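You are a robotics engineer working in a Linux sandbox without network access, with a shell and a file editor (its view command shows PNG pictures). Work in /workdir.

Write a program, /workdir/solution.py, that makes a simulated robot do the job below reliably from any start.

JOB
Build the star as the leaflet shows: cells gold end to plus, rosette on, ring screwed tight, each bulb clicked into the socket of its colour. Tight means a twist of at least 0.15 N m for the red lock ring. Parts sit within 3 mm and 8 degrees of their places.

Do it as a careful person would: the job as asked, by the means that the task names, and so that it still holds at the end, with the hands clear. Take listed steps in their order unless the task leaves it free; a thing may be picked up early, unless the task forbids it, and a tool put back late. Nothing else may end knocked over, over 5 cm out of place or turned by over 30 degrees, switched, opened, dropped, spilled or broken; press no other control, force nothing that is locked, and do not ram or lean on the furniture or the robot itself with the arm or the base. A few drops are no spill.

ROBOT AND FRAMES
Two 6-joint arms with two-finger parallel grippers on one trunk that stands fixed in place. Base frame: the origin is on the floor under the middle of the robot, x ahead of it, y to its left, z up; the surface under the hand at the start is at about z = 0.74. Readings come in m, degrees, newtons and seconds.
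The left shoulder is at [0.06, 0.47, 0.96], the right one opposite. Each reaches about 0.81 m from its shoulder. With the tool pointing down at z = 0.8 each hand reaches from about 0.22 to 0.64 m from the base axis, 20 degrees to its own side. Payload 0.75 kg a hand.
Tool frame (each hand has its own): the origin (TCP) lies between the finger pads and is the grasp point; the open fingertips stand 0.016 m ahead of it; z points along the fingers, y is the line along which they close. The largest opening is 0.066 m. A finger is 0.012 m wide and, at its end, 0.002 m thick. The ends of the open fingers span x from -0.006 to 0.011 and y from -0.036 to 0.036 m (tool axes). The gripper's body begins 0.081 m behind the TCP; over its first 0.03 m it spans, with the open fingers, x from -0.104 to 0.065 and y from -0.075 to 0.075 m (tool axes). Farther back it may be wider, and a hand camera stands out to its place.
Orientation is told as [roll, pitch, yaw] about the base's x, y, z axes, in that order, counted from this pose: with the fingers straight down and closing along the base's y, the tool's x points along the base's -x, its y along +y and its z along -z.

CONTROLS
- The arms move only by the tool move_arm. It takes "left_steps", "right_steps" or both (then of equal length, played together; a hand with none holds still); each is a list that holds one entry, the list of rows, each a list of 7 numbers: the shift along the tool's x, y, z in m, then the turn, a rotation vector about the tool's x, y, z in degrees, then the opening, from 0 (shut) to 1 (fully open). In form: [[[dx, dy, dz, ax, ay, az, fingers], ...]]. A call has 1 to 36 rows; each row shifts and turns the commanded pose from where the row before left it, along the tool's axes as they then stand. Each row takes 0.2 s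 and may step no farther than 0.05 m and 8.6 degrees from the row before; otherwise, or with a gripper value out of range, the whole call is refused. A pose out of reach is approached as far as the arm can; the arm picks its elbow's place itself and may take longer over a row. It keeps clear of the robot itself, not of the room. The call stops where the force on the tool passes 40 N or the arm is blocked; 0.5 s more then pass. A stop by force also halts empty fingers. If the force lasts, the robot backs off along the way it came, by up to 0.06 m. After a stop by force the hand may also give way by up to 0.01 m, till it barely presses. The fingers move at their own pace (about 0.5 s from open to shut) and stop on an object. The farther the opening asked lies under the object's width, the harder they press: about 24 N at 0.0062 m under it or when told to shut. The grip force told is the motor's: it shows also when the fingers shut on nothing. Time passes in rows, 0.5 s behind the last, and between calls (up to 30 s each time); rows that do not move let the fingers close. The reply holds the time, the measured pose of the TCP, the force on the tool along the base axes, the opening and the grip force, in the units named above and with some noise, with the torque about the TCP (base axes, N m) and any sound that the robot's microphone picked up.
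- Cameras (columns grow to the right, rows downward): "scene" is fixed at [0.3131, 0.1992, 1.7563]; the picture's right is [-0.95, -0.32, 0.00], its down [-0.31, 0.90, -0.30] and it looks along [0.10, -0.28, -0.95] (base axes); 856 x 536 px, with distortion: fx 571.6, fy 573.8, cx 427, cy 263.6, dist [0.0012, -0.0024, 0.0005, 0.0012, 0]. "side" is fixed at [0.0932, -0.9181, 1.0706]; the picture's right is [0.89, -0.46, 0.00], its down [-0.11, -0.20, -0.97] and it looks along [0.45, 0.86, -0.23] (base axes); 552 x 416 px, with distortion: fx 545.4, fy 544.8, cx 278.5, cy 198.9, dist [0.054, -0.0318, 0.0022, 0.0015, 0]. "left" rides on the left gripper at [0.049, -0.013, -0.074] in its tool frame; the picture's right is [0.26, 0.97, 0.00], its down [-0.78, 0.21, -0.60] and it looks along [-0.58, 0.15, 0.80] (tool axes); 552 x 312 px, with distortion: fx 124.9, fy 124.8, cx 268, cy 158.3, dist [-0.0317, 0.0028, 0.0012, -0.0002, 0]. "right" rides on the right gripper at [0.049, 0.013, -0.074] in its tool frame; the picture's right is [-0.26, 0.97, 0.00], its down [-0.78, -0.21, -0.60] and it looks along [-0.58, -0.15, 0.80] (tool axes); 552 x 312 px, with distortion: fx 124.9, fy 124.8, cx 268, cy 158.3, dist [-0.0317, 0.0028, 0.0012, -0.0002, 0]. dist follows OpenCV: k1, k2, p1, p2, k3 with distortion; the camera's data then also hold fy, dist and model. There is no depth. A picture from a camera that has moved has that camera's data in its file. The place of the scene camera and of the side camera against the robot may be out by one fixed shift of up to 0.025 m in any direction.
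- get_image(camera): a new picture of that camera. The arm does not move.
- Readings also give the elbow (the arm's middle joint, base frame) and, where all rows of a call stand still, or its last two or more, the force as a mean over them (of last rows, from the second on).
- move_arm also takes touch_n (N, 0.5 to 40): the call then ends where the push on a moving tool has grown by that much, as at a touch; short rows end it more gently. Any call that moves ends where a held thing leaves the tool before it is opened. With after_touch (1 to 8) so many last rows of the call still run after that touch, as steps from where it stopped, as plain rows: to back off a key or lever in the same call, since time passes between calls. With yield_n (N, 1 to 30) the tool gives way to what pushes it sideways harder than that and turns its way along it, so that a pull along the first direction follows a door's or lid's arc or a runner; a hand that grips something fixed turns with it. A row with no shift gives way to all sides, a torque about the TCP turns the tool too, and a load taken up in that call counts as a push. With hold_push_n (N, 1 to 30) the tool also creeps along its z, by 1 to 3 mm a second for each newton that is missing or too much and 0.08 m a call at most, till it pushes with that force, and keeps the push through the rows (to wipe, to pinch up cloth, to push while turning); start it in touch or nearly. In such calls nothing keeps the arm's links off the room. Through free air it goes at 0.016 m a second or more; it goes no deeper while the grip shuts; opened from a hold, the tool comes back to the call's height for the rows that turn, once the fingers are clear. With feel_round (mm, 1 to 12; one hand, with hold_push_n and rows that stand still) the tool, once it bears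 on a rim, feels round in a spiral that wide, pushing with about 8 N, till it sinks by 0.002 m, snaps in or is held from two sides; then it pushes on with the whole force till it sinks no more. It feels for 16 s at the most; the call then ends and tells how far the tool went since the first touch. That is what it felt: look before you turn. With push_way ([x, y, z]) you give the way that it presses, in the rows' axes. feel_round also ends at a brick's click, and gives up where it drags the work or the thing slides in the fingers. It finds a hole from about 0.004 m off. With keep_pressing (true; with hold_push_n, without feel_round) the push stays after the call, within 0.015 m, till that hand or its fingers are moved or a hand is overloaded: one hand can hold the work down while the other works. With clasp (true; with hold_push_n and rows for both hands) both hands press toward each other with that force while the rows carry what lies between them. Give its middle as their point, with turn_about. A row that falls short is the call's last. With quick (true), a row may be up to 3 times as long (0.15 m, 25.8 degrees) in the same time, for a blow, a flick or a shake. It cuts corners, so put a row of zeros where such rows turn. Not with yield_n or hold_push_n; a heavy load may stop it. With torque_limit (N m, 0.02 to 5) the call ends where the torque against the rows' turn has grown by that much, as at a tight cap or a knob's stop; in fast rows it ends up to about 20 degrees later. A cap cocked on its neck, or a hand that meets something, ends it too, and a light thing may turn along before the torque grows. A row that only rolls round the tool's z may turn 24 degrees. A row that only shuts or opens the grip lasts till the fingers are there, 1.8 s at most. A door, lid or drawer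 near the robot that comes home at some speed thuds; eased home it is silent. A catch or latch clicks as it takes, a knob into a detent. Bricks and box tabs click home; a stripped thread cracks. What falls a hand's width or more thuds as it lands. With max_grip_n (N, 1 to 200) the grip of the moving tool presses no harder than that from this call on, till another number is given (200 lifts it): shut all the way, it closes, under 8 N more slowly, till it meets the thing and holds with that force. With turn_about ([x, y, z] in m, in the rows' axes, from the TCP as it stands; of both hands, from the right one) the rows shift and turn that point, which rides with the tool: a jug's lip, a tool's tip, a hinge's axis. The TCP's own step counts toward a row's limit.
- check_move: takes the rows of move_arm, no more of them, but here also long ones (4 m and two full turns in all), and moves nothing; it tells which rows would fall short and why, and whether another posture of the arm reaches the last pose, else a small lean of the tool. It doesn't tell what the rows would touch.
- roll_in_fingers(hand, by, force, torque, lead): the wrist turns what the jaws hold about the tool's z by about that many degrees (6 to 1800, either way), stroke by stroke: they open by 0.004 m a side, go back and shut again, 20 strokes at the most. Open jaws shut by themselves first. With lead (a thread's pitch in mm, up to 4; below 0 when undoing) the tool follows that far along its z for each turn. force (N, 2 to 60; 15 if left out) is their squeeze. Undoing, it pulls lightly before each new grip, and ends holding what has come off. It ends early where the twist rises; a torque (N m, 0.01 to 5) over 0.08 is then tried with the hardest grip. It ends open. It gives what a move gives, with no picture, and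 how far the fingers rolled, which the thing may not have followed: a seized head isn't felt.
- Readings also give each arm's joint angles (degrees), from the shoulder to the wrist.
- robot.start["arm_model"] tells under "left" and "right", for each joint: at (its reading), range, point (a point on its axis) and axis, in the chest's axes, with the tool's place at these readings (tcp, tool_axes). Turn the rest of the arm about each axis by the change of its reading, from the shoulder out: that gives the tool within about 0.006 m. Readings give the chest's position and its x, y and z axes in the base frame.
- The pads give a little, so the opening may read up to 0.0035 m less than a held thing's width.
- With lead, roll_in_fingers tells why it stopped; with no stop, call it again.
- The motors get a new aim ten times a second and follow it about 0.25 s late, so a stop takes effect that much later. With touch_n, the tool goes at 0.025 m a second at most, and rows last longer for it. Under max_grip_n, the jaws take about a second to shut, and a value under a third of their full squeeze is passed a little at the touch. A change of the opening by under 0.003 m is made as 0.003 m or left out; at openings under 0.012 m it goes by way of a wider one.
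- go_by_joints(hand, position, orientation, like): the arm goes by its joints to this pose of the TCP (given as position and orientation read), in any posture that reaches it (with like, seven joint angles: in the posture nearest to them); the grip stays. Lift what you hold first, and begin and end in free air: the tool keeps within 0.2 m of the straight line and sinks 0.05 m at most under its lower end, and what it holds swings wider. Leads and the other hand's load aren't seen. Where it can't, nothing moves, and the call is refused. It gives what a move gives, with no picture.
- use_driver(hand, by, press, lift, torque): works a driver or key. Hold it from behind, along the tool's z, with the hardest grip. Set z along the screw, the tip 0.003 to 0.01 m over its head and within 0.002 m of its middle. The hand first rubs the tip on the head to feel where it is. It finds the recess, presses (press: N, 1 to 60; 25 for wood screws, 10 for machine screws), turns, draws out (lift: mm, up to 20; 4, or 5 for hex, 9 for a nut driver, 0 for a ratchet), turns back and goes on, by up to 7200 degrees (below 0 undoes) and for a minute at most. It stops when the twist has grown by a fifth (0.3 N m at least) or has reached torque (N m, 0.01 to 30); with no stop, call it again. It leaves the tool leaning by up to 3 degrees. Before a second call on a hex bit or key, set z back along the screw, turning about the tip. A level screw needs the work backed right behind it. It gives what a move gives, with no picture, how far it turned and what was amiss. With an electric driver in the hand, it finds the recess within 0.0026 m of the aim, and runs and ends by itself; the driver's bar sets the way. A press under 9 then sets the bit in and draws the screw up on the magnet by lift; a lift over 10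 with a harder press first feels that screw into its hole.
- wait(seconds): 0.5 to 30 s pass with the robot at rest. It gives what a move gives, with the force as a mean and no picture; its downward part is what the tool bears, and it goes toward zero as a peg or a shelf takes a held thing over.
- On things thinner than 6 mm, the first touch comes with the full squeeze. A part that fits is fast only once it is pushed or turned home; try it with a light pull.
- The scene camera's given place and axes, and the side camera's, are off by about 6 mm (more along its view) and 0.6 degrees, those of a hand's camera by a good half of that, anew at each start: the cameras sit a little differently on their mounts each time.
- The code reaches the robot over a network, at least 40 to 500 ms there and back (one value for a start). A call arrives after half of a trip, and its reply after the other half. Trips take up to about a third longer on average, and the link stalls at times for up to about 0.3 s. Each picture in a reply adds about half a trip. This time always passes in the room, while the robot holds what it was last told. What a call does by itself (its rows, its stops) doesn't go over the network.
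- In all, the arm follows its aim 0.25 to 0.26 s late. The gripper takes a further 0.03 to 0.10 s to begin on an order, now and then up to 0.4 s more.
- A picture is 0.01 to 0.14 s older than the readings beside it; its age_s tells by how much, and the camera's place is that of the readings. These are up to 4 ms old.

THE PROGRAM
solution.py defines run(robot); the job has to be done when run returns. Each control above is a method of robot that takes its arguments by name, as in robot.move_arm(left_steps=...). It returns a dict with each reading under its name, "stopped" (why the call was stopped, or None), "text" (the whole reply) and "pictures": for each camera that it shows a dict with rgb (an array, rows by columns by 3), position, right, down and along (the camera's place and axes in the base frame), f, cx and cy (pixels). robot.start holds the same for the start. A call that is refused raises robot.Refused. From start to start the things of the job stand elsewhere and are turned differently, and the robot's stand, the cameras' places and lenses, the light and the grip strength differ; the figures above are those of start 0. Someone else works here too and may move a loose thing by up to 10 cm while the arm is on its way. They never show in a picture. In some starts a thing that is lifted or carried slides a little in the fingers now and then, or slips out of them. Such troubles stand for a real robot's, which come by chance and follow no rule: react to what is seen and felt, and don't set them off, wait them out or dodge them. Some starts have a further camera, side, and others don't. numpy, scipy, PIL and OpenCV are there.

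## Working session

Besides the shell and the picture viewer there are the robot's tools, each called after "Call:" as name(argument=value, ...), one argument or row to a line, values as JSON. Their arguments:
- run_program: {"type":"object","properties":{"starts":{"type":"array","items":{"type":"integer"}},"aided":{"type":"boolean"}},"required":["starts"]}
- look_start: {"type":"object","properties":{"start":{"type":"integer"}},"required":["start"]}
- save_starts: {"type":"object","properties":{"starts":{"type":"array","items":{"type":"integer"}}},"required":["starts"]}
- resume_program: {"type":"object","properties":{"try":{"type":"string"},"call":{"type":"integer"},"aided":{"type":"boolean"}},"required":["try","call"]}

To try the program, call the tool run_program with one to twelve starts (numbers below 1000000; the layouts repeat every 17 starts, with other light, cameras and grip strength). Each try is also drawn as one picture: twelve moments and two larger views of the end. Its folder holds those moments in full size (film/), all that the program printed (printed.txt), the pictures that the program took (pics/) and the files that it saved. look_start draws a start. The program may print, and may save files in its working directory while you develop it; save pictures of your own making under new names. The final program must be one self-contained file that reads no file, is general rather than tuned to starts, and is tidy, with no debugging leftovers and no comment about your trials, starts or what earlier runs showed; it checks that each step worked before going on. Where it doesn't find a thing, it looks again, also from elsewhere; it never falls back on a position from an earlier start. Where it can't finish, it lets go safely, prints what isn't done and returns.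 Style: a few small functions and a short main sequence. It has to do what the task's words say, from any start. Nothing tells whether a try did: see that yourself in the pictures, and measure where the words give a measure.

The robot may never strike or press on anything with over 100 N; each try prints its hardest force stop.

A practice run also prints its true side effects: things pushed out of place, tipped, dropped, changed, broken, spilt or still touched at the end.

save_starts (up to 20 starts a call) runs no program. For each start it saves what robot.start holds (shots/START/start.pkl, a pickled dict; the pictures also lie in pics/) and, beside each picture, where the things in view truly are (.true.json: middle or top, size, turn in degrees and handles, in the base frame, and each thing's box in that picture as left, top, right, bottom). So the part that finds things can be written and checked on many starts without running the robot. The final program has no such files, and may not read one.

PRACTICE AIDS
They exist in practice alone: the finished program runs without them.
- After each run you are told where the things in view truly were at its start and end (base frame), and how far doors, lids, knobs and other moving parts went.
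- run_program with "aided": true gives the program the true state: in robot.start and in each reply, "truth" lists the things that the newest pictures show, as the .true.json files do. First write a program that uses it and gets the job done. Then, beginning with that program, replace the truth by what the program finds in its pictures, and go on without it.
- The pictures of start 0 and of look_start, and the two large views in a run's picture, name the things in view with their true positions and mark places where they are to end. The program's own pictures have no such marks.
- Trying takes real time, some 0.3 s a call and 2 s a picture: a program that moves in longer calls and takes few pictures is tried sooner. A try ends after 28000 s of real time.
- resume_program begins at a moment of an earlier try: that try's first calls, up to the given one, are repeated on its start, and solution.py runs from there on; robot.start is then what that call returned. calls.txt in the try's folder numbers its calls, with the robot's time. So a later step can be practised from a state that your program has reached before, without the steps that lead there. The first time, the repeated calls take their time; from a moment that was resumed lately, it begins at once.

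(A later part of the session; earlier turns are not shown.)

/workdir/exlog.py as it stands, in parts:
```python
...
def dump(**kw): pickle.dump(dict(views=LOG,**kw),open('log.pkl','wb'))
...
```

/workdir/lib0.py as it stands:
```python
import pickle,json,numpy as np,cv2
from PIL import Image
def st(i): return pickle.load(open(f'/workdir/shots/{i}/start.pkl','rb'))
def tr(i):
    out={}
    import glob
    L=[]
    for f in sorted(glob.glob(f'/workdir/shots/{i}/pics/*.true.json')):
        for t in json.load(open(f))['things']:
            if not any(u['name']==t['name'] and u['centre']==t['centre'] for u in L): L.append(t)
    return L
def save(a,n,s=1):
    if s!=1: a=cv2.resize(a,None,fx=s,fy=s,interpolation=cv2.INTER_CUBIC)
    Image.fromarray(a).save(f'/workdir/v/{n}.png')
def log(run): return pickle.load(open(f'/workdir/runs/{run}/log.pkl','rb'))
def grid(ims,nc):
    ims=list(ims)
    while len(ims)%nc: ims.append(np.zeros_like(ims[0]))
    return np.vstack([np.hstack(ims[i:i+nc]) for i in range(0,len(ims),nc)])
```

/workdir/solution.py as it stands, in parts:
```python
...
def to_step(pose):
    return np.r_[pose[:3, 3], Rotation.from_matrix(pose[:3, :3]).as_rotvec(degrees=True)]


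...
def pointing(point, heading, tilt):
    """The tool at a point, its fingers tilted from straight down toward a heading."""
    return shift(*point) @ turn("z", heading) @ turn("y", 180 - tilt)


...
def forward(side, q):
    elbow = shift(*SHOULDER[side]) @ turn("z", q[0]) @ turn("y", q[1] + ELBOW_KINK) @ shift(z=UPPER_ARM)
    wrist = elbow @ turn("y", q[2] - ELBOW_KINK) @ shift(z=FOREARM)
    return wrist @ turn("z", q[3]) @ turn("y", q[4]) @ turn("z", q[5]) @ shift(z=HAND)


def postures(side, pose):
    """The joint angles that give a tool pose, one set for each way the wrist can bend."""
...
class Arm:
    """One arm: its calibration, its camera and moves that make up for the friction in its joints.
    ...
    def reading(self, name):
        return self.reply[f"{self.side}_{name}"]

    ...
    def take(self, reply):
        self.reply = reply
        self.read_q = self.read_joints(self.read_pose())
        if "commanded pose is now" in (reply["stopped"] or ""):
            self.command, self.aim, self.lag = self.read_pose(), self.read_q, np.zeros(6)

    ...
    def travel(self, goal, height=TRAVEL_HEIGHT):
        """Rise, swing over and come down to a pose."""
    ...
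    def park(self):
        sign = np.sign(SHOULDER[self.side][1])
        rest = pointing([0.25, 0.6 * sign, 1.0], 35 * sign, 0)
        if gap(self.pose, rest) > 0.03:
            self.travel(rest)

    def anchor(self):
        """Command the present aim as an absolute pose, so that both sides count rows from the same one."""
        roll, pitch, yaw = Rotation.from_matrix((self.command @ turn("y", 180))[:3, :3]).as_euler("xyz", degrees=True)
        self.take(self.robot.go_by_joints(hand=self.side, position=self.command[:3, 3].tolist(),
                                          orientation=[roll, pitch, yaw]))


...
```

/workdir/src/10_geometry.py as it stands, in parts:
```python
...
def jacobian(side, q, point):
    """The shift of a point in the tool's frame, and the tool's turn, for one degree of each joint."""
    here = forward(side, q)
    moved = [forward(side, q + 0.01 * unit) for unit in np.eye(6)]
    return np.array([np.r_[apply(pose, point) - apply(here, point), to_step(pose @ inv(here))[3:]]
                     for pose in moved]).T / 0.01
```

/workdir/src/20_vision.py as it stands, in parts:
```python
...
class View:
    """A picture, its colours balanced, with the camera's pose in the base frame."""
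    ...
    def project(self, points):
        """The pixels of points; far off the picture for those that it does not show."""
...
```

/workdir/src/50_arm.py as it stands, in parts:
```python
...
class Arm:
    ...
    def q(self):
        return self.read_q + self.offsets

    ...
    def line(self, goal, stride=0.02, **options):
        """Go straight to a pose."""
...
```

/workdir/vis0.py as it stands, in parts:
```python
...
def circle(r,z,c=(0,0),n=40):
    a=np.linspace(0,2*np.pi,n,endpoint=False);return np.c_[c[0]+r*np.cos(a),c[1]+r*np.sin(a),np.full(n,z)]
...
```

View /workdir/start0/pics/000_scene.png

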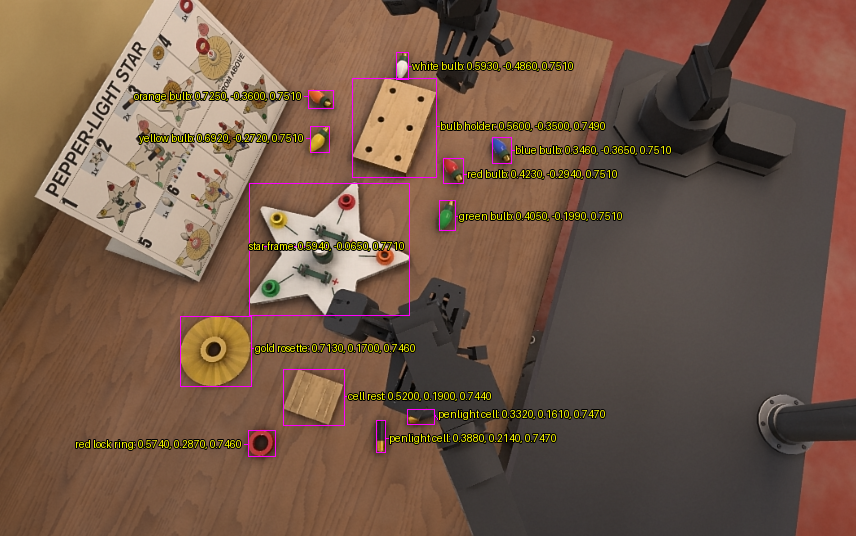

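```bash
cd /workdir && cat > t.py <<'EOF'
from dev import *
import sys
def crop(v,w=110,h=110,s=3):
    t=v['tag'];V=View(v['pic'],v['pose'],1.)
    u=V.project(np.array(t['centre']))
    H,W=V.rgb.shape[:2]
    x=int(np.clip(u[0]-w/2,0,W-w));y=int(np.clip(u[1]-h/2,0,H-h))
    return cv2.resize(v['pic']['rgb'][y:y+h,x:x+w],None,fx=s,fy=s,interpolation=cv2.INTER_CUBIC)
L=log('006_start0')['views']
save(grid([crop(v) for v in L[14:38]],6),'a')
save(grid([L[i]['pic']['rgb'] for i in (14,15,24,21)],2),'b',1.6)
EOF
python3 t.py
```

```text
(no output)
```

View /workdir/v/a.png

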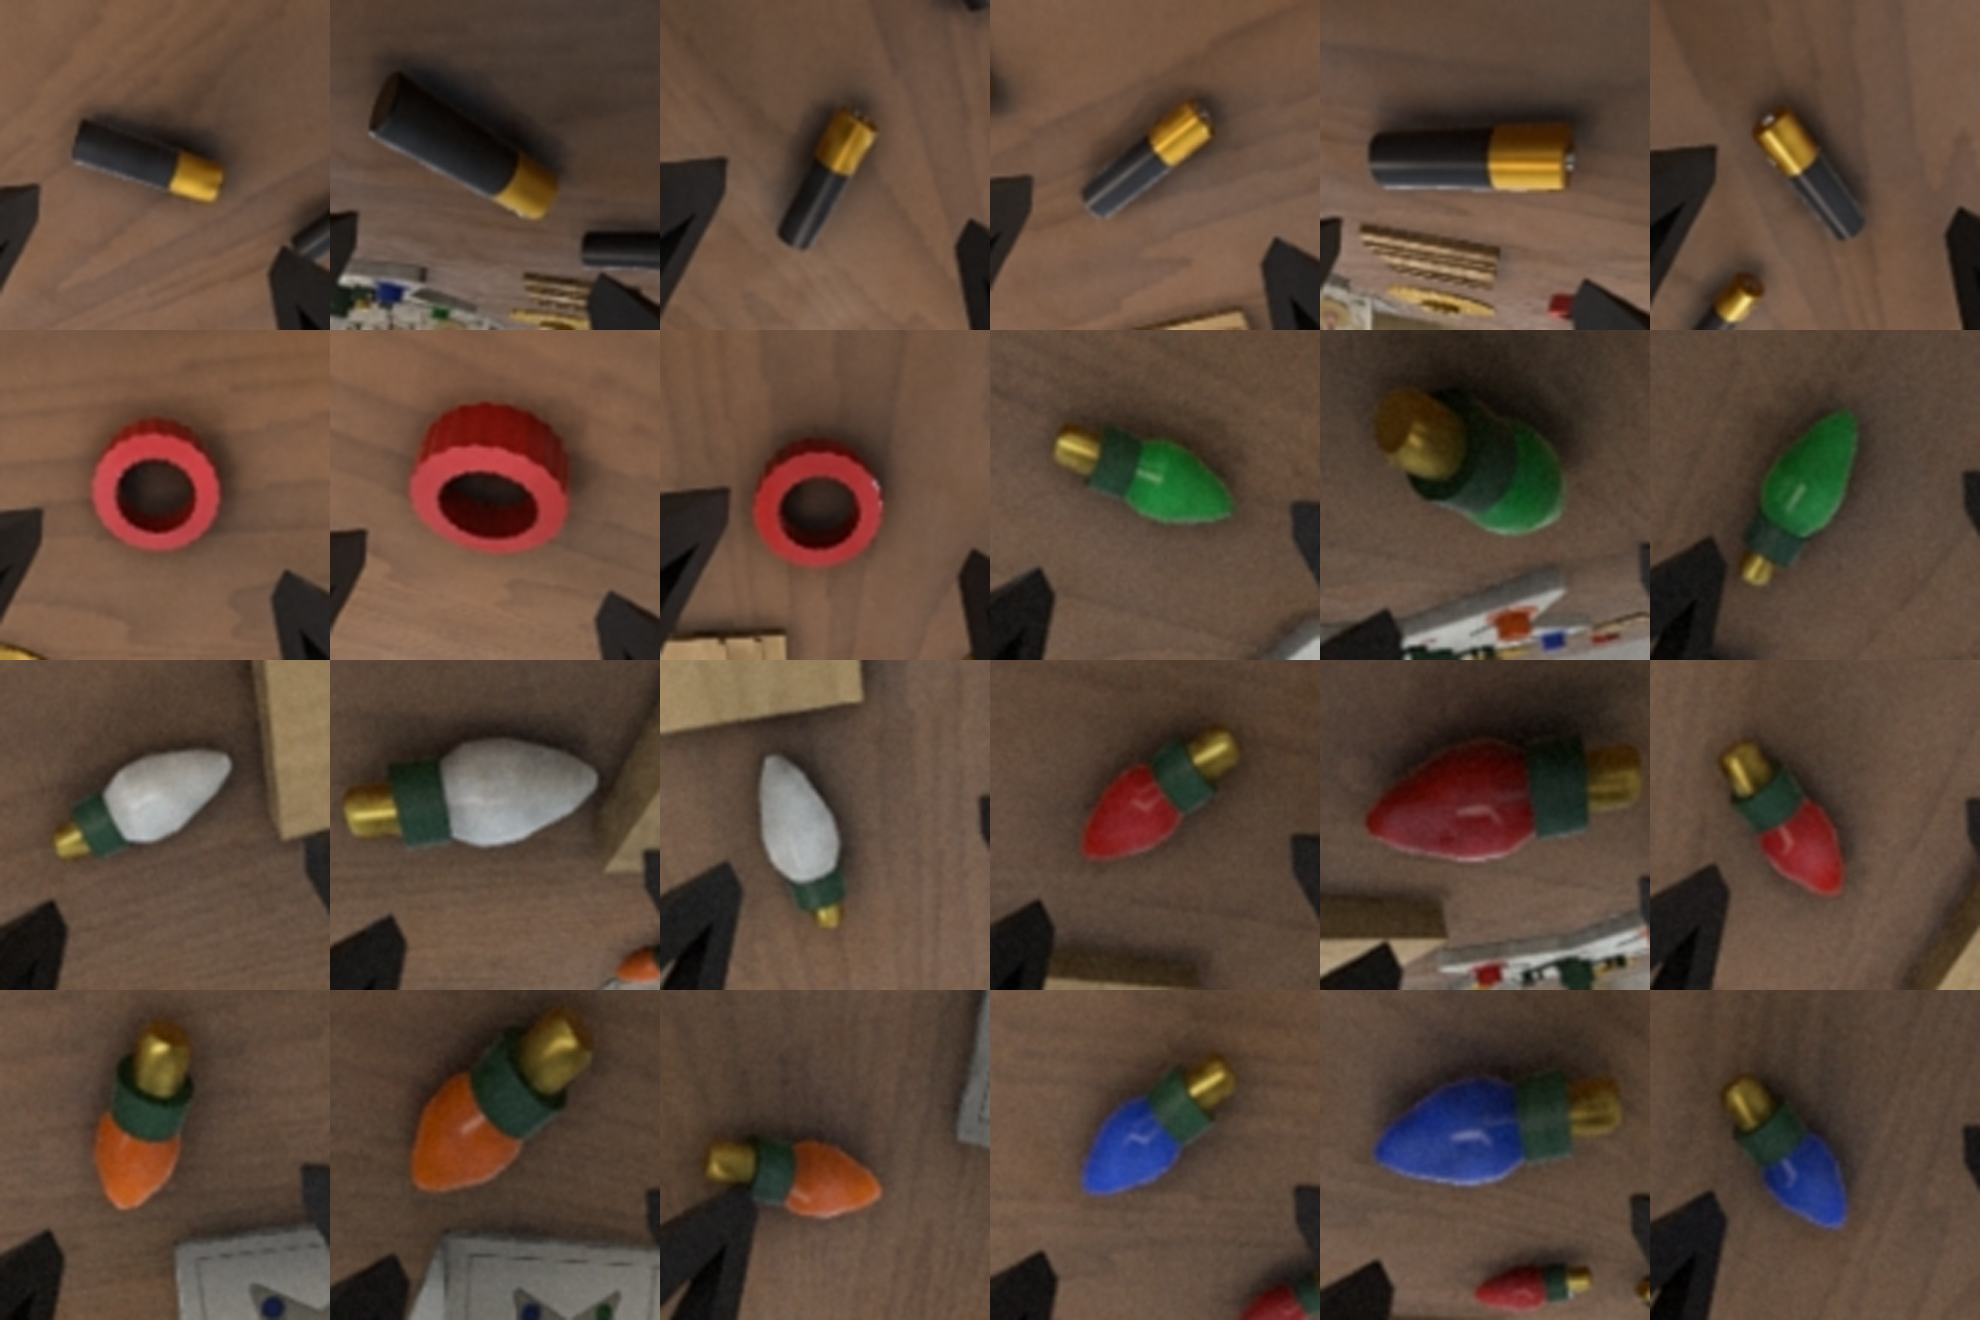

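View /workdir/v/b.png

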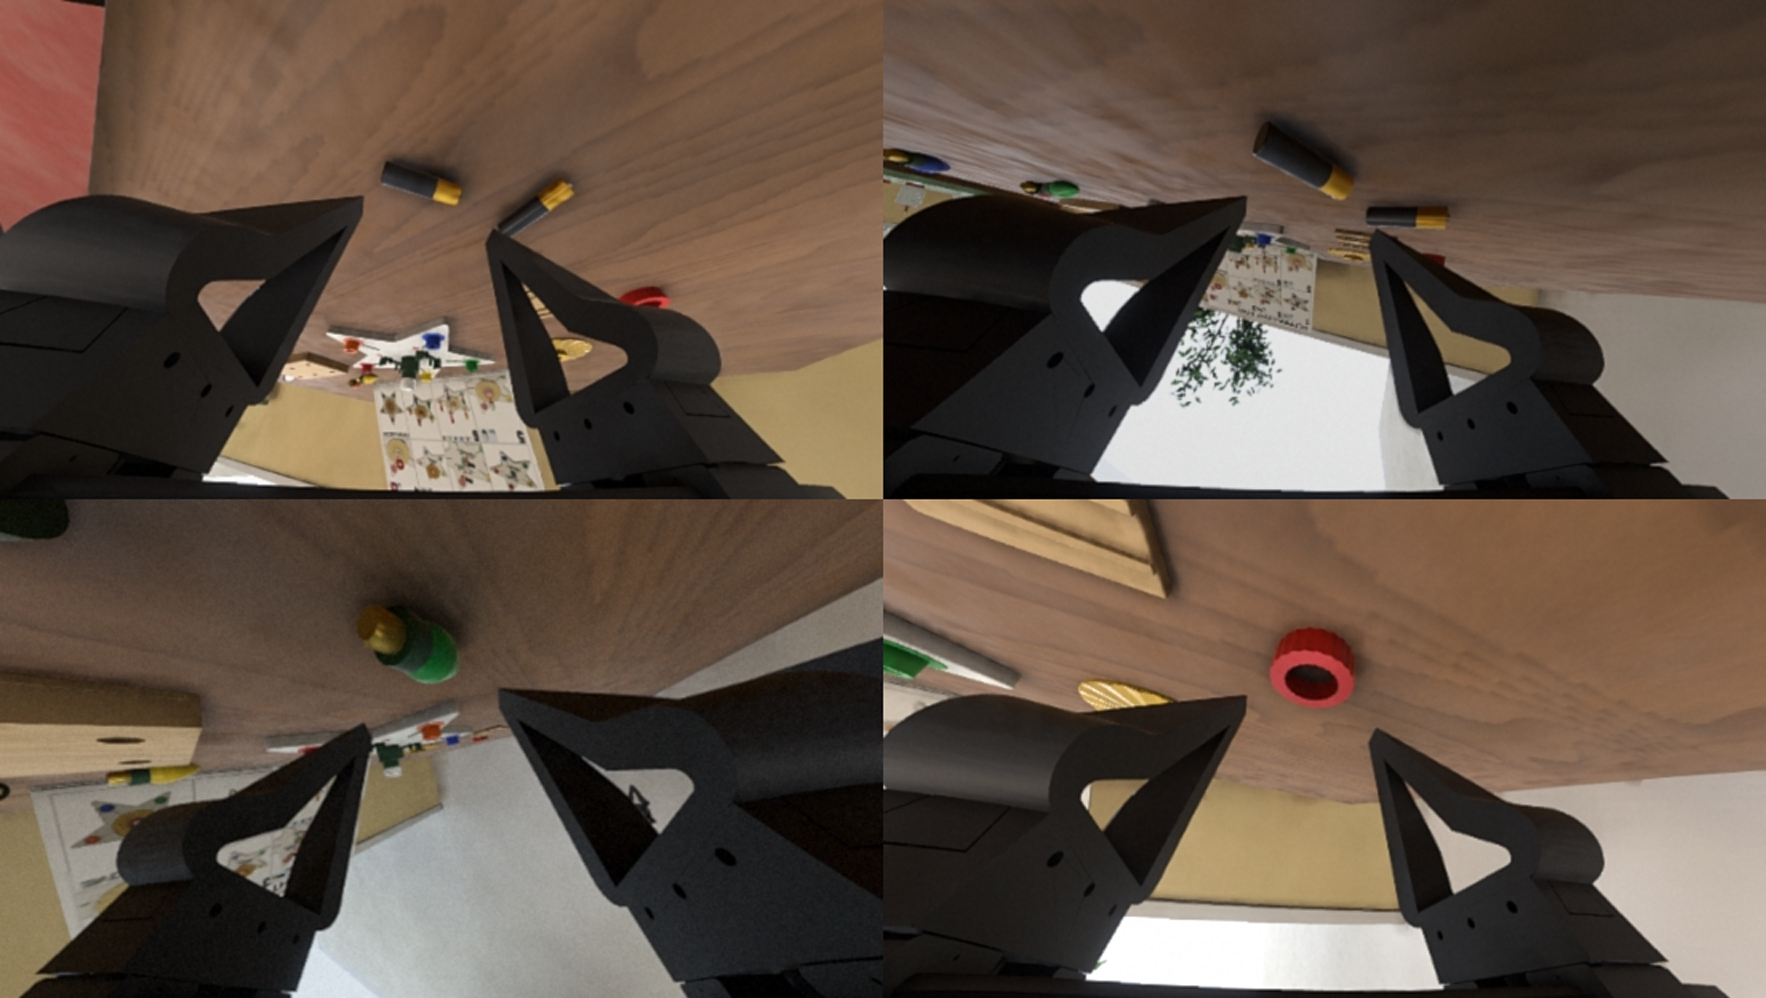

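```bash
cd /workdir && cat > e4.py <<'EOF'
def run(robot):
  D=[]
  try:
    arms=[Arm(robot,s) for s in('left','right')]
    for a in arms: a.park();a.anchor()
    rng=np.random.default_rng(int(robot.start['left_position'][0]*1e4))
    def both(aims,tag):
        rows={}
        for a,seq in zip(arms,aims):
            R=[]
            for aim in seq:
                p=forward(a.side,aim);R.append([*to_step(inv(a.command)@p).tolist(),1.]);a.command=p;a.aim=aim
            rows[a.side+'_steps']=[R]
        r=robot.move_arm(**rows)
        for a,seq in zip(arms,aims):
            a.take(r);D.append(dict(h=a.side,tag=tag,t=r['time'],aims=np.array(seq),q=a.read_q,f=a.reading('force'),stop=r['stopped'],text=r['text']))
    for P in (((.42,.3,.84),-25,0),((.55,-.25,.86),20,50)),(((.62,.35,.84),-10,10),((.36,-.25,.84),20,0)):
        for a,(p,h,t) in zip(arms,P): a.travel(pointing(p,h,t))
        base=[a.aim.copy() for a in arms]
        sc=np.array([.25,1,.7,.4,.5,.4])
        for x in np.r_[np.arange(0,2.5,.25),np.arange(2.5,-3,-.25),np.arange(-3,.6,.25)]:
            both([[b+x*sc] for b in base],'ramp')
        for k in range(6):
            both([[a.aim] for a in arms],'creep')
        for k in range(24):
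            n=[1,1,3,6][k%4];x=rng.uniform(-2,2,6)*sc
            both([[a.aim+(b+x-a.aim)*(j+1)/n for j in range(n)] for a,b in zip(arms,base)],'jump')
            both([[a.aim] for a in arms],'still')
  finally: dump(D=D)
EOF
cat src/[0-9]*.py exlog.py e4.py > solution.py
```

```text
(no output)
```

Call:
run_program(
  starts=[19,3],
)

```text
start 19: the program crashed; ended at 15 s after 5 calls; force stops 0; side effects: none; picture: runs/007_start19/film.png
truly, at the start (base frame, m): star frame middle [0.528, -0.041, 0.771], turned 180.0 degrees; gold rosette middle [0.661, 0.192, 0.746], turned -178.0 degrees; green bulb middle [0.599, -0.23, 0.751], turned 163.0 degrees; white bulb middle [0.677, -0.239, 0.751], turned 96.0 degrees; red bulb middle [0.328, -0.367, 0.751], turned -58.0 degrees; orange bulb middle [0.395, -0.236, 0.751], turned -145.0 degrees; blue bulb middle [0.298, -0.248, 0.751], turned 14.0 degrees; yellow bulb middle [0.634, -0.343, 0.751], turned -95.0 degrees; penlight cell middle [0.28, 0.167, 0.747], turned -33.0 degrees; penlight cell middle [0.496, 0.155, 0.753], turned -98.0 degrees; red lock ring middle [0.562, 0.36, 0.746], turned -111.0 degrees; cell rest middle [0.473, 0.159, 0.744], turned -98.0 degrees; bulb holder middle [0.51, -0.35, 0.749], turned -90.0 degrees
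truly, at the end (base frame, m): star frame middle [0.528, -0.041, 0.771], turned 180.0 degrees; gold rosette middle [0.661, 0.192, 0.746], turned -178.0 degrees; green bulb middle [0.599, -0.23, 0.751], turned 163.0 degrees; white bulb middle [0.677, -0.239, 0.751], turned 96.0 degrees; red bulb middle [0.328, -0.367, 0.751], turned -58.0 degrees; orange bulb middle [0.395, -0.236, 0.751], turned -145.0 degrees; blue bulb middle [0.298, -0.248, 0.751], turned 14.0 degrees; yellow bulb middle [0.634, -0.343, 0.751], turned -95.0 degrees; penlight cell middle [0.28, 0.167, 0.747], turned -33.0 degrees; penlight cell middle [0.496, 0.155, 0.753], turned -98.0 degrees; red lock ring middle [0.562, 0.36, 0.746], turned -111.0 degrees; cell rest middle [0.473, 0.159, 0.744], turned -98.0 degrees; bulb holder middle [0.51, -0.35, 0.749], turned -90.0 degrees
Traceback (most recent call last):
  File "solution.py", line 607, in run
    for a,(p,h,t) in zip(arms,P): a.travel(pointing(p,h,t))
                                  ~~~~~~~~^^^^^^^^^^^^^^^^^
  File "solution.py", line 483, in travel
    raise Trouble(f"the {self.side} hand cannot reach a pose")
<run_path>.Trouble: the right hand cannot reach a pose

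start 3: the program crashed; ended at 15 s after 5 calls; force stops 0; side effects: none; picture: runs/007_start3/film.png
truly, at the start (base frame, m): star frame middle [0.461, -0.05, 0.771], turned 173.0 degrees; gold rosette middle [0.699, 0.26, 0.746], turned 61.0 degrees; green bulb middle [0.358, -0.336, 0.751], turned 20.0 degrees; white bulb middle [0.655, -0.263, 0.751], turned -73.0 degrees; red bulb middle [0.318, -0.426, 0.751], turned -65.0 degrees; orange bulb middle [0.635, -0.356, 0.751], turned -164.0 degrees; blue bulb middle [0.472, -0.518, 0.751], turned 113.0 degrees; yellow bulb middle [0.419, -0.352, 0.751], turned 169.0 degrees; penlight cell middle [0.363, 0.227, 0.747], turned 113.0 degrees; penlight cell middle [0.457, 0.185, 0.753], turned -122.0 degrees; red lock ring middle [0.504, 0.316, 0.746], turned 176.0 degrees; bulb holder middle [0.51, -0.35, 0.749], turned -90.0 degrees; cell rest middle [0.437, 0.197, 0.744], turned -122.0 degrees
truly, at the end (base frame, m): star frame middle [0.461, -0.05, 0.771], turned 173.0 degrees; gold rosette middle [0.699, 0.26, 0.746], turned 61.0 degrees; green bulb middle [0.358, -0.336, 0.751], turned 20.0 degrees; white bulb middle [0.655, -0.263, 0.751], turned -73.0 degrees; red bulb middle [0.318, -0.426, 0.751], turned -65.0 degrees; orange bulb middle [0.635, -0.356, 0.751], turned -164.0 degrees; blue bulb middle [0.472, -0.518, 0.751], turned 113.0 degrees; yellow bulb middle [0.419, -0.352, 0.751], turned 169.0 degrees; penlight cell middle [0.363, 0.227, 0.747], turned 113.0 degrees; penlight cell middle [0.457, 0.185, 0.753], turned -122.0 degrees; red lock ring middle [0.504, 0.316, 0.746], turned 176.0 degrees; cell rest middle [0.437, 0.197, 0.744], turned -122.0 degrees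; bulb holder middle [0.51, -0.35, 0.749], turned -90.0 degrees
Traceback (most recent call last):
  File "solution.py", line 607, in run
    for a,(p,h,t) in zip(arms,P): a.travel(pointing(p,h,t))
                                  ~~~~~~~~^^^^^^^^^^^^^^^^^
  File "solution.py", line 483, in travel
    raise Trouble(f"the {self.side} hand cannot reach a pose")
<run_path>.Trouble: the right hand cannot reach a pose
```

```bash
cd /workdir && sed -i 's/((.55,-.25,.86),20,50)/((.45,-.05,.84),75,45)/' e4.py && cat > t.py <<'EOF'
from dev import *
for s,p,h,t in (('right',(.45,-.05,.84),75,45),('left',(.42,.3,.84),-25,0),('left',(.62,.35,.84),-10,10),('right',(.36,-.25,.84),20,0)):
    print(postures(s,pointing(p,h,t)))
EOF
python3 t.py; cat src/[0-9]*.py exlog.py e4.py > solution.py
```

```text
[array([ 38.74,  35.07,  94.26,  66.06,  27.23, -90.88]), array([  38.74,   35.07,   94.26, -113.94,  -27.23,   89.12])]
[array([-25.28,  20.14, 107.07,   0.  ,  52.78,  -0.28]), array([ -25.28,   20.14,  107.07, -180.  ,  -52.78,  179.72])]
[array([-12.23,  44.71,  63.68,   0.44,  61.62,  -2.41]), array([ -12.23,   44.71,   63.68, -179.56,  -61.62,  177.59])]
[array([ 36.25,  16.26, 113.43,  -0.  ,  50.3 ,  16.25]), array([  36.25,   16.26,  113.43, -180.  ,  -50.3 , -163.75])]
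```

Call:
run_program(
  starts=[19,3],
  aided=true,
)

```text
start 19: the program ran to its end; ended at 214 s after 210 calls; force stops 0; side effects: none; picture: runs/008_start19/film.png
truly, at the start (base frame, m): star frame middle [0.528, -0.041, 0.771], turned 180.0 degrees; gold rosette middle [0.661, 0.192, 0.746], turned -178.0 degrees; green bulb middle [0.599, -0.23, 0.751], turned 163.0 degrees; white bulb middle [0.677, -0.239, 0.751], turned 96.0 degrees; red bulb middle [0.328, -0.367, 0.751], turned -58.0 degrees; orange bulb middle [0.395, -0.236, 0.751], turned -145.0 degrees; blue bulb middle [0.298, -0.248, 0.751], turned 14.0 degrees; yellow bulb middle [0.634, -0.343, 0.751], turned -95.0 degrees; penlight cell middle [0.28, 0.167, 0.747], turned -33.0 degrees; penlight cell middle [0.496, 0.155, 0.753], turned -98.0 degrees; red lock ring middle [0.562, 0.36, 0.746], turned -111.0 degrees; cell rest middle [0.473, 0.159, 0.744], turned -98.0 degrees; bulb holder middle [0.51, -0.35, 0.749], turned -90.0 degrees
truly, at the end (base frame, m): star frame middle [0.528, -0.041, 0.771], turned 180.0 degrees; gold rosette middle [0.661, 0.192, 0.746], turned -178.0 degrees; green bulb middle [0.599, -0.23, 0.751], turned 163.0 degrees; white bulb middle [0.677, -0.239, 0.751], turned 96.0 degrees; red bulb middle [0.328, -0.367, 0.751], turned -58.0 degrees; orange bulb middle [0.395, -0.236, 0.751], turned -145.0 degrees; blue bulb middle [0.298, -0.248, 0.751], turned 14.0 degrees; yellow bulb middle [0.634, -0.343, 0.751], turned -95.0 degrees; penlight cell middle [0.28, 0.167, 0.747], turned -33.0 degrees; penlight cell middle [0.496, 0.155, 0.753], turned -98.0 degrees; red lock ring middle [0.562, 0.36, 0.746], turned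 -111.0 degrees; bulb holder middle [0.51, -0.35, 0.749], turned -90.0 degrees; cell rest middle [0.473, 0.159, 0.744], turned -98.0 degrees

start 3: the program ran to its end; ended at 212 s after 210 calls; force stops 0; side effects: none; picture: runs/008_start3/film.png
truly, at the start (base frame, m): star frame middle [0.461, -0.05, 0.771], turned 173.0 degrees; gold rosette middle [0.699, 0.26, 0.746], turned 61.0 degrees; green bulb middle [0.358, -0.336, 0.751], turned 20.0 degrees; white bulb middle [0.655, -0.263, 0.751], turned -73.0 degrees; red bulb middle [0.318, -0.426, 0.751], turned -65.0 degrees; orange bulb middle [0.635, -0.356, 0.751], turned -164.0 degrees; blue bulb middle [0.472, -0.518, 0.751], turned 113.0 degrees; yellow bulb middle [0.419, -0.352, 0.751], turned 169.0 degrees; penlight cell middle [0.363, 0.227, 0.747], turned 113.0 degrees; penlight cell middle [0.457, 0.185, 0.753], turned -122.0 degrees; red lock ring middle [0.504, 0.316, 0.746], turned 176.0 degrees; bulb holder middle [0.51, -0.35, 0.749], turned -90.0 degrees; cell rest middle [0.437, 0.197, 0.744], turned -122.0 degrees
truly, at the end (base frame, m): star frame middle [0.461, -0.05, 0.771], turned 173.0 degrees; gold rosette middle [0.699, 0.26, 0.746], turned 61.0 degrees; green bulb middle [0.358, -0.336, 0.751], turned 20.0 degrees; white bulb middle [0.655, -0.263, 0.751], turned -73.0 degrees; red bulb middle [0.318, -0.426, 0.751], turned -65.0 degrees; orange bulb middle [0.635, -0.356, 0.751], turned -164.0 degrees; blue bulb middle [0.472, -0.518, 0.751], turned 113.0 degrees; yellow bulb middle [0.419, -0.352, 0.751], turned 169.0 degrees; penlight cell middle [0.363, 0.227, 0.747], turned 113.0 degrees; penlight cell middle [0.457, 0.185, 0.753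], turned -122.0 degrees; red lock ring middle [0.504, 0.316, 0.746], turned 176.0 degrees; bulb holder middle [0.51, -0.35, 0.749], turned -90.0 degrees; cell rest middle [0.437, 0.197, 0.744], turned -122.0 degrees
```

```bash
cd /workdir && cat >> lib0.py <<'EOF'
def plot(series,w=330,h=260,title='',xr=None,yr=None):
    im=np.full((h,w,3),255,np.uint8)
    X=np.concatenate([np.asarray(s[0]) for s in series]);Y=np.concatenate([np.asarray(s[1]) for s in series])
    x0,x1=xr or (X.min(),X.max()+1e-9);y0,y1=yr or (Y.min(),Y.max()+1e-9)
    f=lambda x,y:(int(10+(x-x0)/(x1-x0)*(w-20)),int(h-10-(y-y0)/(y1-y0)*(h-30)))
    cv2.line(im,f(x0,0),f(x1,0),(200,200,200));cv2.line(im,f(0,y0),f(0,y1),(200,200,200))
    for s in series:
        pts=[f(x,y) for x,y in zip(s[0],s[1])]
        for p in pts: cv2.circle(im,p,2,s[2],-1)
        if len(s)>3: cv2.polylines(im,[np.array(pts)],False,s[2])
    cv2.putText(im,f'{title} x{x0:.1f}..{x1:.1f} y{y0:.2f}..{y1:.2f}',(3,13),0,.42,(0,0,0));cv2.rectangle(im,(0,0),(w-1,h-1),(0,0,0))
    return im
EOF
cat > t.py <<'EOF'
from dev import *
ims=[]
for run in('008_start19','008_start3'):
  D=log(run)['D']
  for h in('left','right'):
    E=[d for d in D if d['h']==h];n=len(E)//2
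    for P in (E[:n],E[n:])[(h=='left')*1:][:1]:
        R=[d for d in P if d['tag'] in('ramp','creep')]
        a=np.array([d['aims'][-1] for d in R]);q=np.array([d['q'] for d in R])
        J=[d for d in P if d['tag']=='jump'];S=[d for d in P if d['tag']=='still']
        for j in range(6):
            ims.append(plot([(a[:,j]-a[0,j],q[:,j]-a[:,j],(255,0,0),1),([d['aims'][-1][j]-a[0,j] for d in J],[d['q'][j]-d['aims'][-1][j] for d in J],(0,0,255)),([d['aims'][-1][j]-a[0,j] for d in S],[d['q'][j]-d['aims'][-1][j] for d in S],(0,160,0))],title=f'{h} {j}'))
save(grid(ims,6),'a')
print(D[100]['text'])
EOF
python3 t.py
```

```text
time: 62.4
left_position: [0.4156, 0.3027, 0.8305]
left_orientation: [0.2, 1.8, -25.0]
left_force: [-1.6, 1.0, 2.0]
left_mean force: [-1.64, 0.16, 2.08]
left_ft_torque: [-0.11, -0.19, 0.04]
left_opening: 0.0661
left_finger_force: 0.0
left_joint angles: [25.3, 21.5, 0.0, 107.2, -0.3, 53.2, 0.4]
left_elbow: [0.209, 0.399, 1.2171]
right_position: [0.4441, -0.0525, 0.8227]
right_orientation: [2.1, -43.6, 73.0]
right_force: [-0.1, -1.2, 3.0]
right_mean force: [0.39, 0.12, 3.24]
right_ft_torque: [-0.06, -0.18, -0.06]
right_opening: 0.0661
right_finger_force: 0.0
right_joint angles: [39.0, 36.5, 0.0, 95.0, 66.8, 26.9, -90.9]
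right_elbow: [0.236, -0.3281, 1.1662]
left joints allow a turn about the tool's z of: [170.0, -170.0]
right joints allow a turn about the tool's z of: [260.0, -80.0]
chest position: [-0.0001, -0.0001, 0.9599]
chest axes: [[1.0, 0.0, 0.0], [0.0, 1.0, 0.0], [0.0, 0.0, 1.0]]
```

View /workdir/v/a.png

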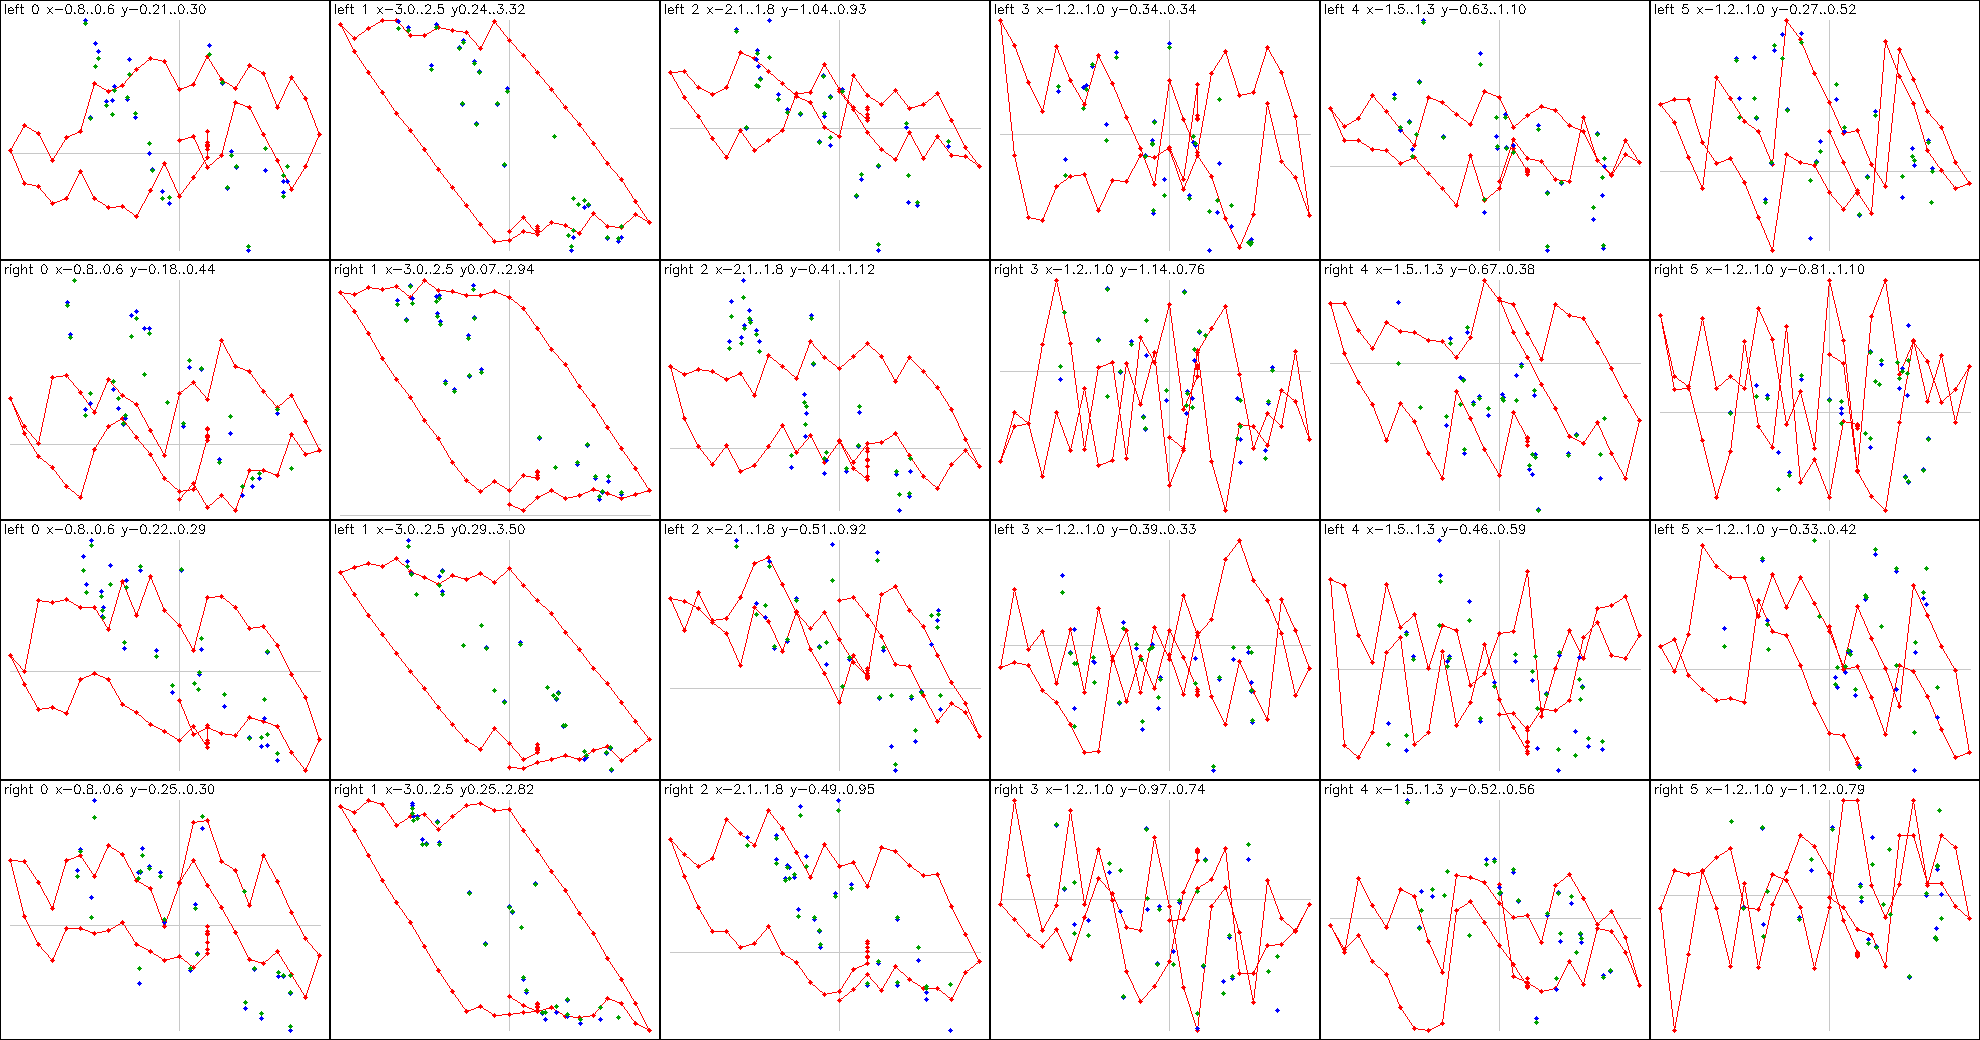

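```bash
cd /workdir && cat > t.py <<'EOF'
from dev import *
ims=[]
for run in('008_start19','008_start3'):
  D=log(run)['D']
  for h in('left','right'):
    E=[d for d in D if d['h']==h];n=len(E)//2
    for P in (E[:n],E[n:]):
        R=[d for d in P if d['tag'] in('ramp',)]
        a=np.array([d['aims'][-1] for d in R]);q=np.array([d['q'] for d in R])
        e=q-a
        seg=[e[1:10],e[21:32]]
        r=np.concatenate([s-s.mean(0) for s in seg])
        J=jacobian(h,q[0],np.zeros(3));c=r@J.T*[1e3,1e3,1e3,1,1,1]
        print(run,h,'joint sd',r.std(0),'cart sd',c.std(0),'ac',[round(np.corrcoef(c[1:,k],c[:-1,k])[0,1],2) for k in range(6)])
        print('   if indep',np.sqrt((J**2)@r.var(0))*[1e3,1e3,1e3,1,1,1])
print(np.corrcoef(r.T))
print(np.c_[a-a[0],q-q[0]])
EOF
python3 t.py
```

```text
008_start19 left joint sd [0.06 0.11 0.07 0.12 0.12 0.15] cart sd [0.44 0.56 0.6  0.14 0.14 0.11] ac [np.float64(0.35), np.float64(0.2), np.float64(0.08), np.float64(0.13), np.float64(0.14), np.float64(-0.3)]
   if indep [0.65 0.58 0.78 0.11 0.16 0.18]
008_start19 left joint sd [0.07 0.1  0.16 0.12 0.13 0.18] cart sd [0.85 0.52 1.18 0.12 0.21 0.13] ac [np.float64(0.4), np.float64(0.4), np.float64(0.19), np.float64(0.28), np.float64(0.05), np.float64(-0.02)]
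   if indep [0.95 0.78 1.36 0.13 0.23 0.19]
008_start19 right joint sd [0.07 0.07 0.1  0.37 0.15 0.41] cart sd [0.54 0.45 0.64 0.14 0.11 0.15] ac [np.float64(0.09), np.float64(-0.05), np.float64(-0.18), np.float64(-0.1), np.float64(-0.06), np.float64(0.39)]
   if indep [0.86 0.72 0.96 0.24 0.36 0.4 ]
008_start19 right joint sd [0.04 0.07 0.09 0.13 0.11 0.13] cart sd [0.46 0.36 0.37 0.11 0.13 0.1 ] ac [np.float64(0.07), np.float64(0.44), np.float64(0.18), np.float64(0.3), np.float64(-0.01), np.float64(-0.03)]
   if indep [0.64 0.56 0.6  0.13 0.14 0.16]
008_start3 left joint sd [0.05 0.08 0.09 0.17 0.13 0.17] cart sd [0.51 0.63 0.6  0.15 0.15 0.13] ac [np.float64(0.27), np.float64(0.13), np.float64(0.17), np.float64(0.11), np.float64(0.2), np.float64(-0.13)]
   if indep [0.75 0.63 0.66 0.14 0.17 0.2 ]
008_start3 left joint sd [0.05 0.1  0.2  0.11 0.16 0.11] cart sd [0.82 0.37 0.93 0.1  0.19 0.08] ac [np.float64(0.52), np.float64(-0.18), np.float64(0.45), np.float64(-0.1), np.float64(0.22), np.float64(-0.11)]
   if indep [1.19 0.62 1.52 0.12 0.27 0.12]
008_start3 right joint sd [0.08 0.09 0.1  0.27 0.13 0.3 ] cart sd [0.6  0.57 0.56 0.1  0.11 0.15] ac [np.float64(0.22), np.float64(0.63), np.float64(0.07), np.float64(0.29), np.float64(0.12), np.float64(0.11)]
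   if indep [0.89 0.74 1.12 0.19 0.28 0.3 ]
008_start3 right joint sd [0.06 0.07 0.1  0.13 0.09 0.16] cart sd [0.6  0.35 0.45 0.1  0.13 0.12] ac [np.float64(0.54), np.float64(0.5), np.float64(0.33), np.float64(0.26), np.float64(0.08), np.float64(0.2)]
   if indep [0.69 0.62 0.62 0.12 0.14 0.19]
[[ 1.   -0.41  0.59 -0.3  -0.34  0.1 ]
 [-0.41  1.   -0.48  0.28  0.57 -0.34]
 [ 0.59 -0.48  1.    0.   -0.56 -0.15]
 [-0.3   0.28  0.    1.    0.08 -0.84]
 [-0.34  0.57 -0.56  0.08  1.    0.02]
 [ 0.1  -0.34 -0.15 -0.84  0.02  1.  ]]
[[ 0.    0.    0.    0.    0.    0.    0.    0.    0.    0.    0.    0.  ]
 [ 0.06  0.25  0.17  0.1   0.12  0.1   0.02  0.1   0.28  0.01 -0.1   0.01]
 [ 0.12  0.5   0.35  0.2   0.25  0.2  -0.01  0.37  0.48  0.47 -0.1  -0.31]
 [ 0.19  0.75  0.53  0.3   0.38  0.3   0.03  0.66  0.52  0.24  0.03  0.39]
 [ 0.25  1.    0.7   0.4   0.5   0.4   0.05  0.88  0.59  0.37  0.25  0.4 ]
 [ 0.31  1.25  0.88  0.5   0.62  0.5   0.06  1.17  0.67  0.56  0.41  0.39]
 [ 0.38  1.5   1.05  0.6   0.75  0.6   0.07  1.39  0.91  0.76  0.53  0.38]
 [ 0.44  1.75  1.22  0.7   0.88  0.7   0.33  1.61  1.18  0.6   0.5   0.7 ]
 [ 0.5   2.    1.4   0.8   1.    0.8   0.31  1.94  1.21  0.77  0.79  0.69]
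 [ 0.56  2.25  1.58  0.9   1.12  0.9   0.33  2.27  1.4   0.95  0.83  0.73]
 [ 0.62  2.5   1.75  1.    1.25  1.    0.34  2.54  1.49  1.09  1.04  0.73]
 [ 0.56  2.25  1.58  0.9   1.12  0.9   0.36  2.55  1.51  0.87  1.05  0.71]
 [ 0.5   2.    1.4   0.8   1.    0.8   0.35  2.57  1.51  0.87  1.14  0.71]
 [ 0.44  1.75  1.22  0.7   0.88  0.7   0.35  2.56  1.46  0.57  0.89  0.61]
 [ 0.38  1.5   1.05  0.6   0.75  0.6   0.33  2.57  1.28  0.6   0.91  0.49]
 [ 0.31  1.25  0.88  0.5   0.62  0.5   0.34  2.54  1.21  0.59  0.83  0.5 ]
 [ 0.25  1.    0.7   0.4   0.5   0.4   0.05  2.53  1.06  0.68  0.62  0.12]
 [ 0.19  0.75  0.53  0.3   0.38  0.3   0.01  2.52  1.02  0.39  0.42  0.  ]
 [ 0.12  0.5   0.35  0.2   0.25  0.2  -0.01  2.5   0.76  0.27  0.4  -0.01]
 [ 0.06  0.25  0.17  0.1   0.12  0.1  -0.02  2.09  0.68  0.16  0.31 -0.02]
 [ 0.    0.    0.    0.    0.    0.   -0.03  1.89  0.55  0.15  0.2  -0.02]
 [-0.06 -0.25 -0.17 -0.1  -0.12 -0.1  -0.11  1.84  0.33  0.18  0.03 -0.51]
 [-0.12 -0.5  -0.35 -0.2  -0.25 -0.2  -0.23  1.56  0.14  0.18 -0.   -0.68]
 [-0.19 -0.75 -0.53 -0.3  -0.38 -0.3  -0.24  1.22 -0.02 -0.3  -0.25 -0.48]
 [-0.25 -1.   -0.7  -0.4  -0.5  -0.4  -0.3   0.96 -0.24 -0.32 -0.28 -0.5 ]
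 [-0.31 -1.25 -0.88 -0.5  -0.62 -0.5  -0.45  0.76 -0.42 -0.29 -0.36 -0.68]
 [-0.38 -1.5  -1.05 -0.6  -0.75 -0.6  -0.48  0.47 -0.52 -0.72 -0.67 -0.7 ]
 [-0.44 -1.75 -1.22 -0.7  -0.88 -0.7  -0.48  0.16 -0.59 -0.73 -0.77 -0.7 ]
 [-0.5  -2.   -1.4  -0.8  -1.   -0.8  -0.62 -0.04 -0.8  -0.73 -0.78 -0.82]
 [-0.56 -2.25 -1.58 -0.9  -1.12 -0.9  -0.67 -0.19 -0.89 -0.73 -1.01 -1.3 ]
 [-0.62 -2.5  -1.75 -1.   -1.25 -1.   -0.72 -0.53 -1.11 -0.73 -1.27 -1.32]
 [-0.69 -2.75 -1.92 -1.1  -1.38 -1.1  -0.71 -1.01 -1.25 -0.94 -1.51 -1.3 ]
 [-0.75 -3.   -2.1  -1.2  -1.5  -1.2  -0.8  -1.03 -1.5  -1.08 -1.56 -1.36]
 [-0.69 -2.75 -1.92 -1.1  -1.38 -1.1  -0.8  -1.05 -1.52 -1.1  -1.67 -1.36]
 [-0.62 -2.5  -1.75 -1.   -1.25 -1.   -0.8  -1.07 -1.56 -0.89 -1.59 -1.38]
 [-0.56 -2.25 -1.58 -0.9  -1.12 -0.9  -0.8  -1.11 -1.52 -0.89 -1.59 -1.38]
 [-0.5  -2.   -1.4  -0.8  -1.   -0.8  -0.83 -1.09 -1.51 -0.72 -1.2  -1.39]
 [-0.44 -1.75 -1.22 -0.7  -0.88 -0.7  -0.81 -1.09 -1.24 -0.45 -1.18 -1.41]
 [-0.38 -1.5  -1.05 -0.6  -0.75 -0.6  -0.81 -1.1  -0.99 -0.41 -1.18 -1.28]
 [-0.31 -1.25 -0.88 -0.5  -0.62 -0.5  -0.65 -1.11 -0.8  -0.44 -1.   -1.19]
 [-0.25 -1.   -0.7  -0.4  -0.5  -0.4  -0.51 -1.09 -0.39 -0.44 -1.07 -0.81]
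 [-0.19 -0.75 -0.53 -0.3  -0.38 -0.3  -0.44 -0.86 -0.37 -0.25 -0.5  -0.49]
 [-0.12 -0.5  -0.35 -0.2  -0.25 -0.2  -0.47 -0.54 -0.33 -0.23 -0.48 -0.51]
 [-0.06 -0.25 -0.17 -0.1  -0.12 -0.1  -0.41 -0.03 -0.31 -0.03 -0.28 -0.5 ]
 [ 0.    0.    0.    0.    0.    0.   -0.32  0.04  0.08 -0.03 -0.36 -0.5 ]
 [ 0.06  0.25  0.17  0.1   0.12  0.1  -0.16  0.23  0.19 -0.05 -0.38 -0.41]
 [ 0.12  0.5   0.35  0.2   0.25  0.2  -0.15  0.64  0.19  0.19 -0.09  0.01]]
```

```bash
cd /workdir && cat > e4.py <<'EOF'
def run(robot):
  D=[]
  try:
    arms=[Arm(robot,s) for s in('left','right')]
    for a in arms: a.park();a.anchor()
    def both(aims,tag):
        rows={}
        for a,seq in zip(arms,aims):
            R=[]
            for aim in seq:
                p=forward(a.side,aim);R.append([*to_step(inv(a.command)@p).tolist(),1.]);a.command=p;a.aim=aim
            rows[a.side+'_steps']=[R]
        r=robot.move_arm(**rows)
        for a,seq in zip(arms,aims):
            a.take(r);D.append(dict(h=a.side,tag=tag,t=r['time'],aims=np.array(seq),q=a.read_q,f=a.reading('force'),stop=r['stopped']))
    for a,(p,h,t) in zip(arms,(((.42,.3,.95),-25,0),((.42,-.3,.95),20,0))): a.travel(pointing(p,h,t))
    sc=np.array([.5,1,-1,.5,.5,.5])
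    def go(steps,tag): both([[a.aim+x*sc for x in np.cumsum(steps)] for a in arms],tag)
    for tag,steps in dict(tiny=[1e-4],s02=[.02],s08=[.08],s3=[.3],s1=[1.],m=[.2]*5,mt=[.95,.05],mtt=[.999,.001],mz=[1.,0,0]).items():
        for sg in(1,-1):
            go([sg*1.5]*3,'pre')
            for k in range(10): go(np.array(steps)*sg,tag+'+-'[sg<0])
    for k in range(8):
        go([1.5]*3,'rep+');go([-1.5]*3,'rep-')
  finally: dump(D=D)
EOF
cat src/[0-9]*.py exlog.py e4.py > solution.py
```

```text
(no output)
```

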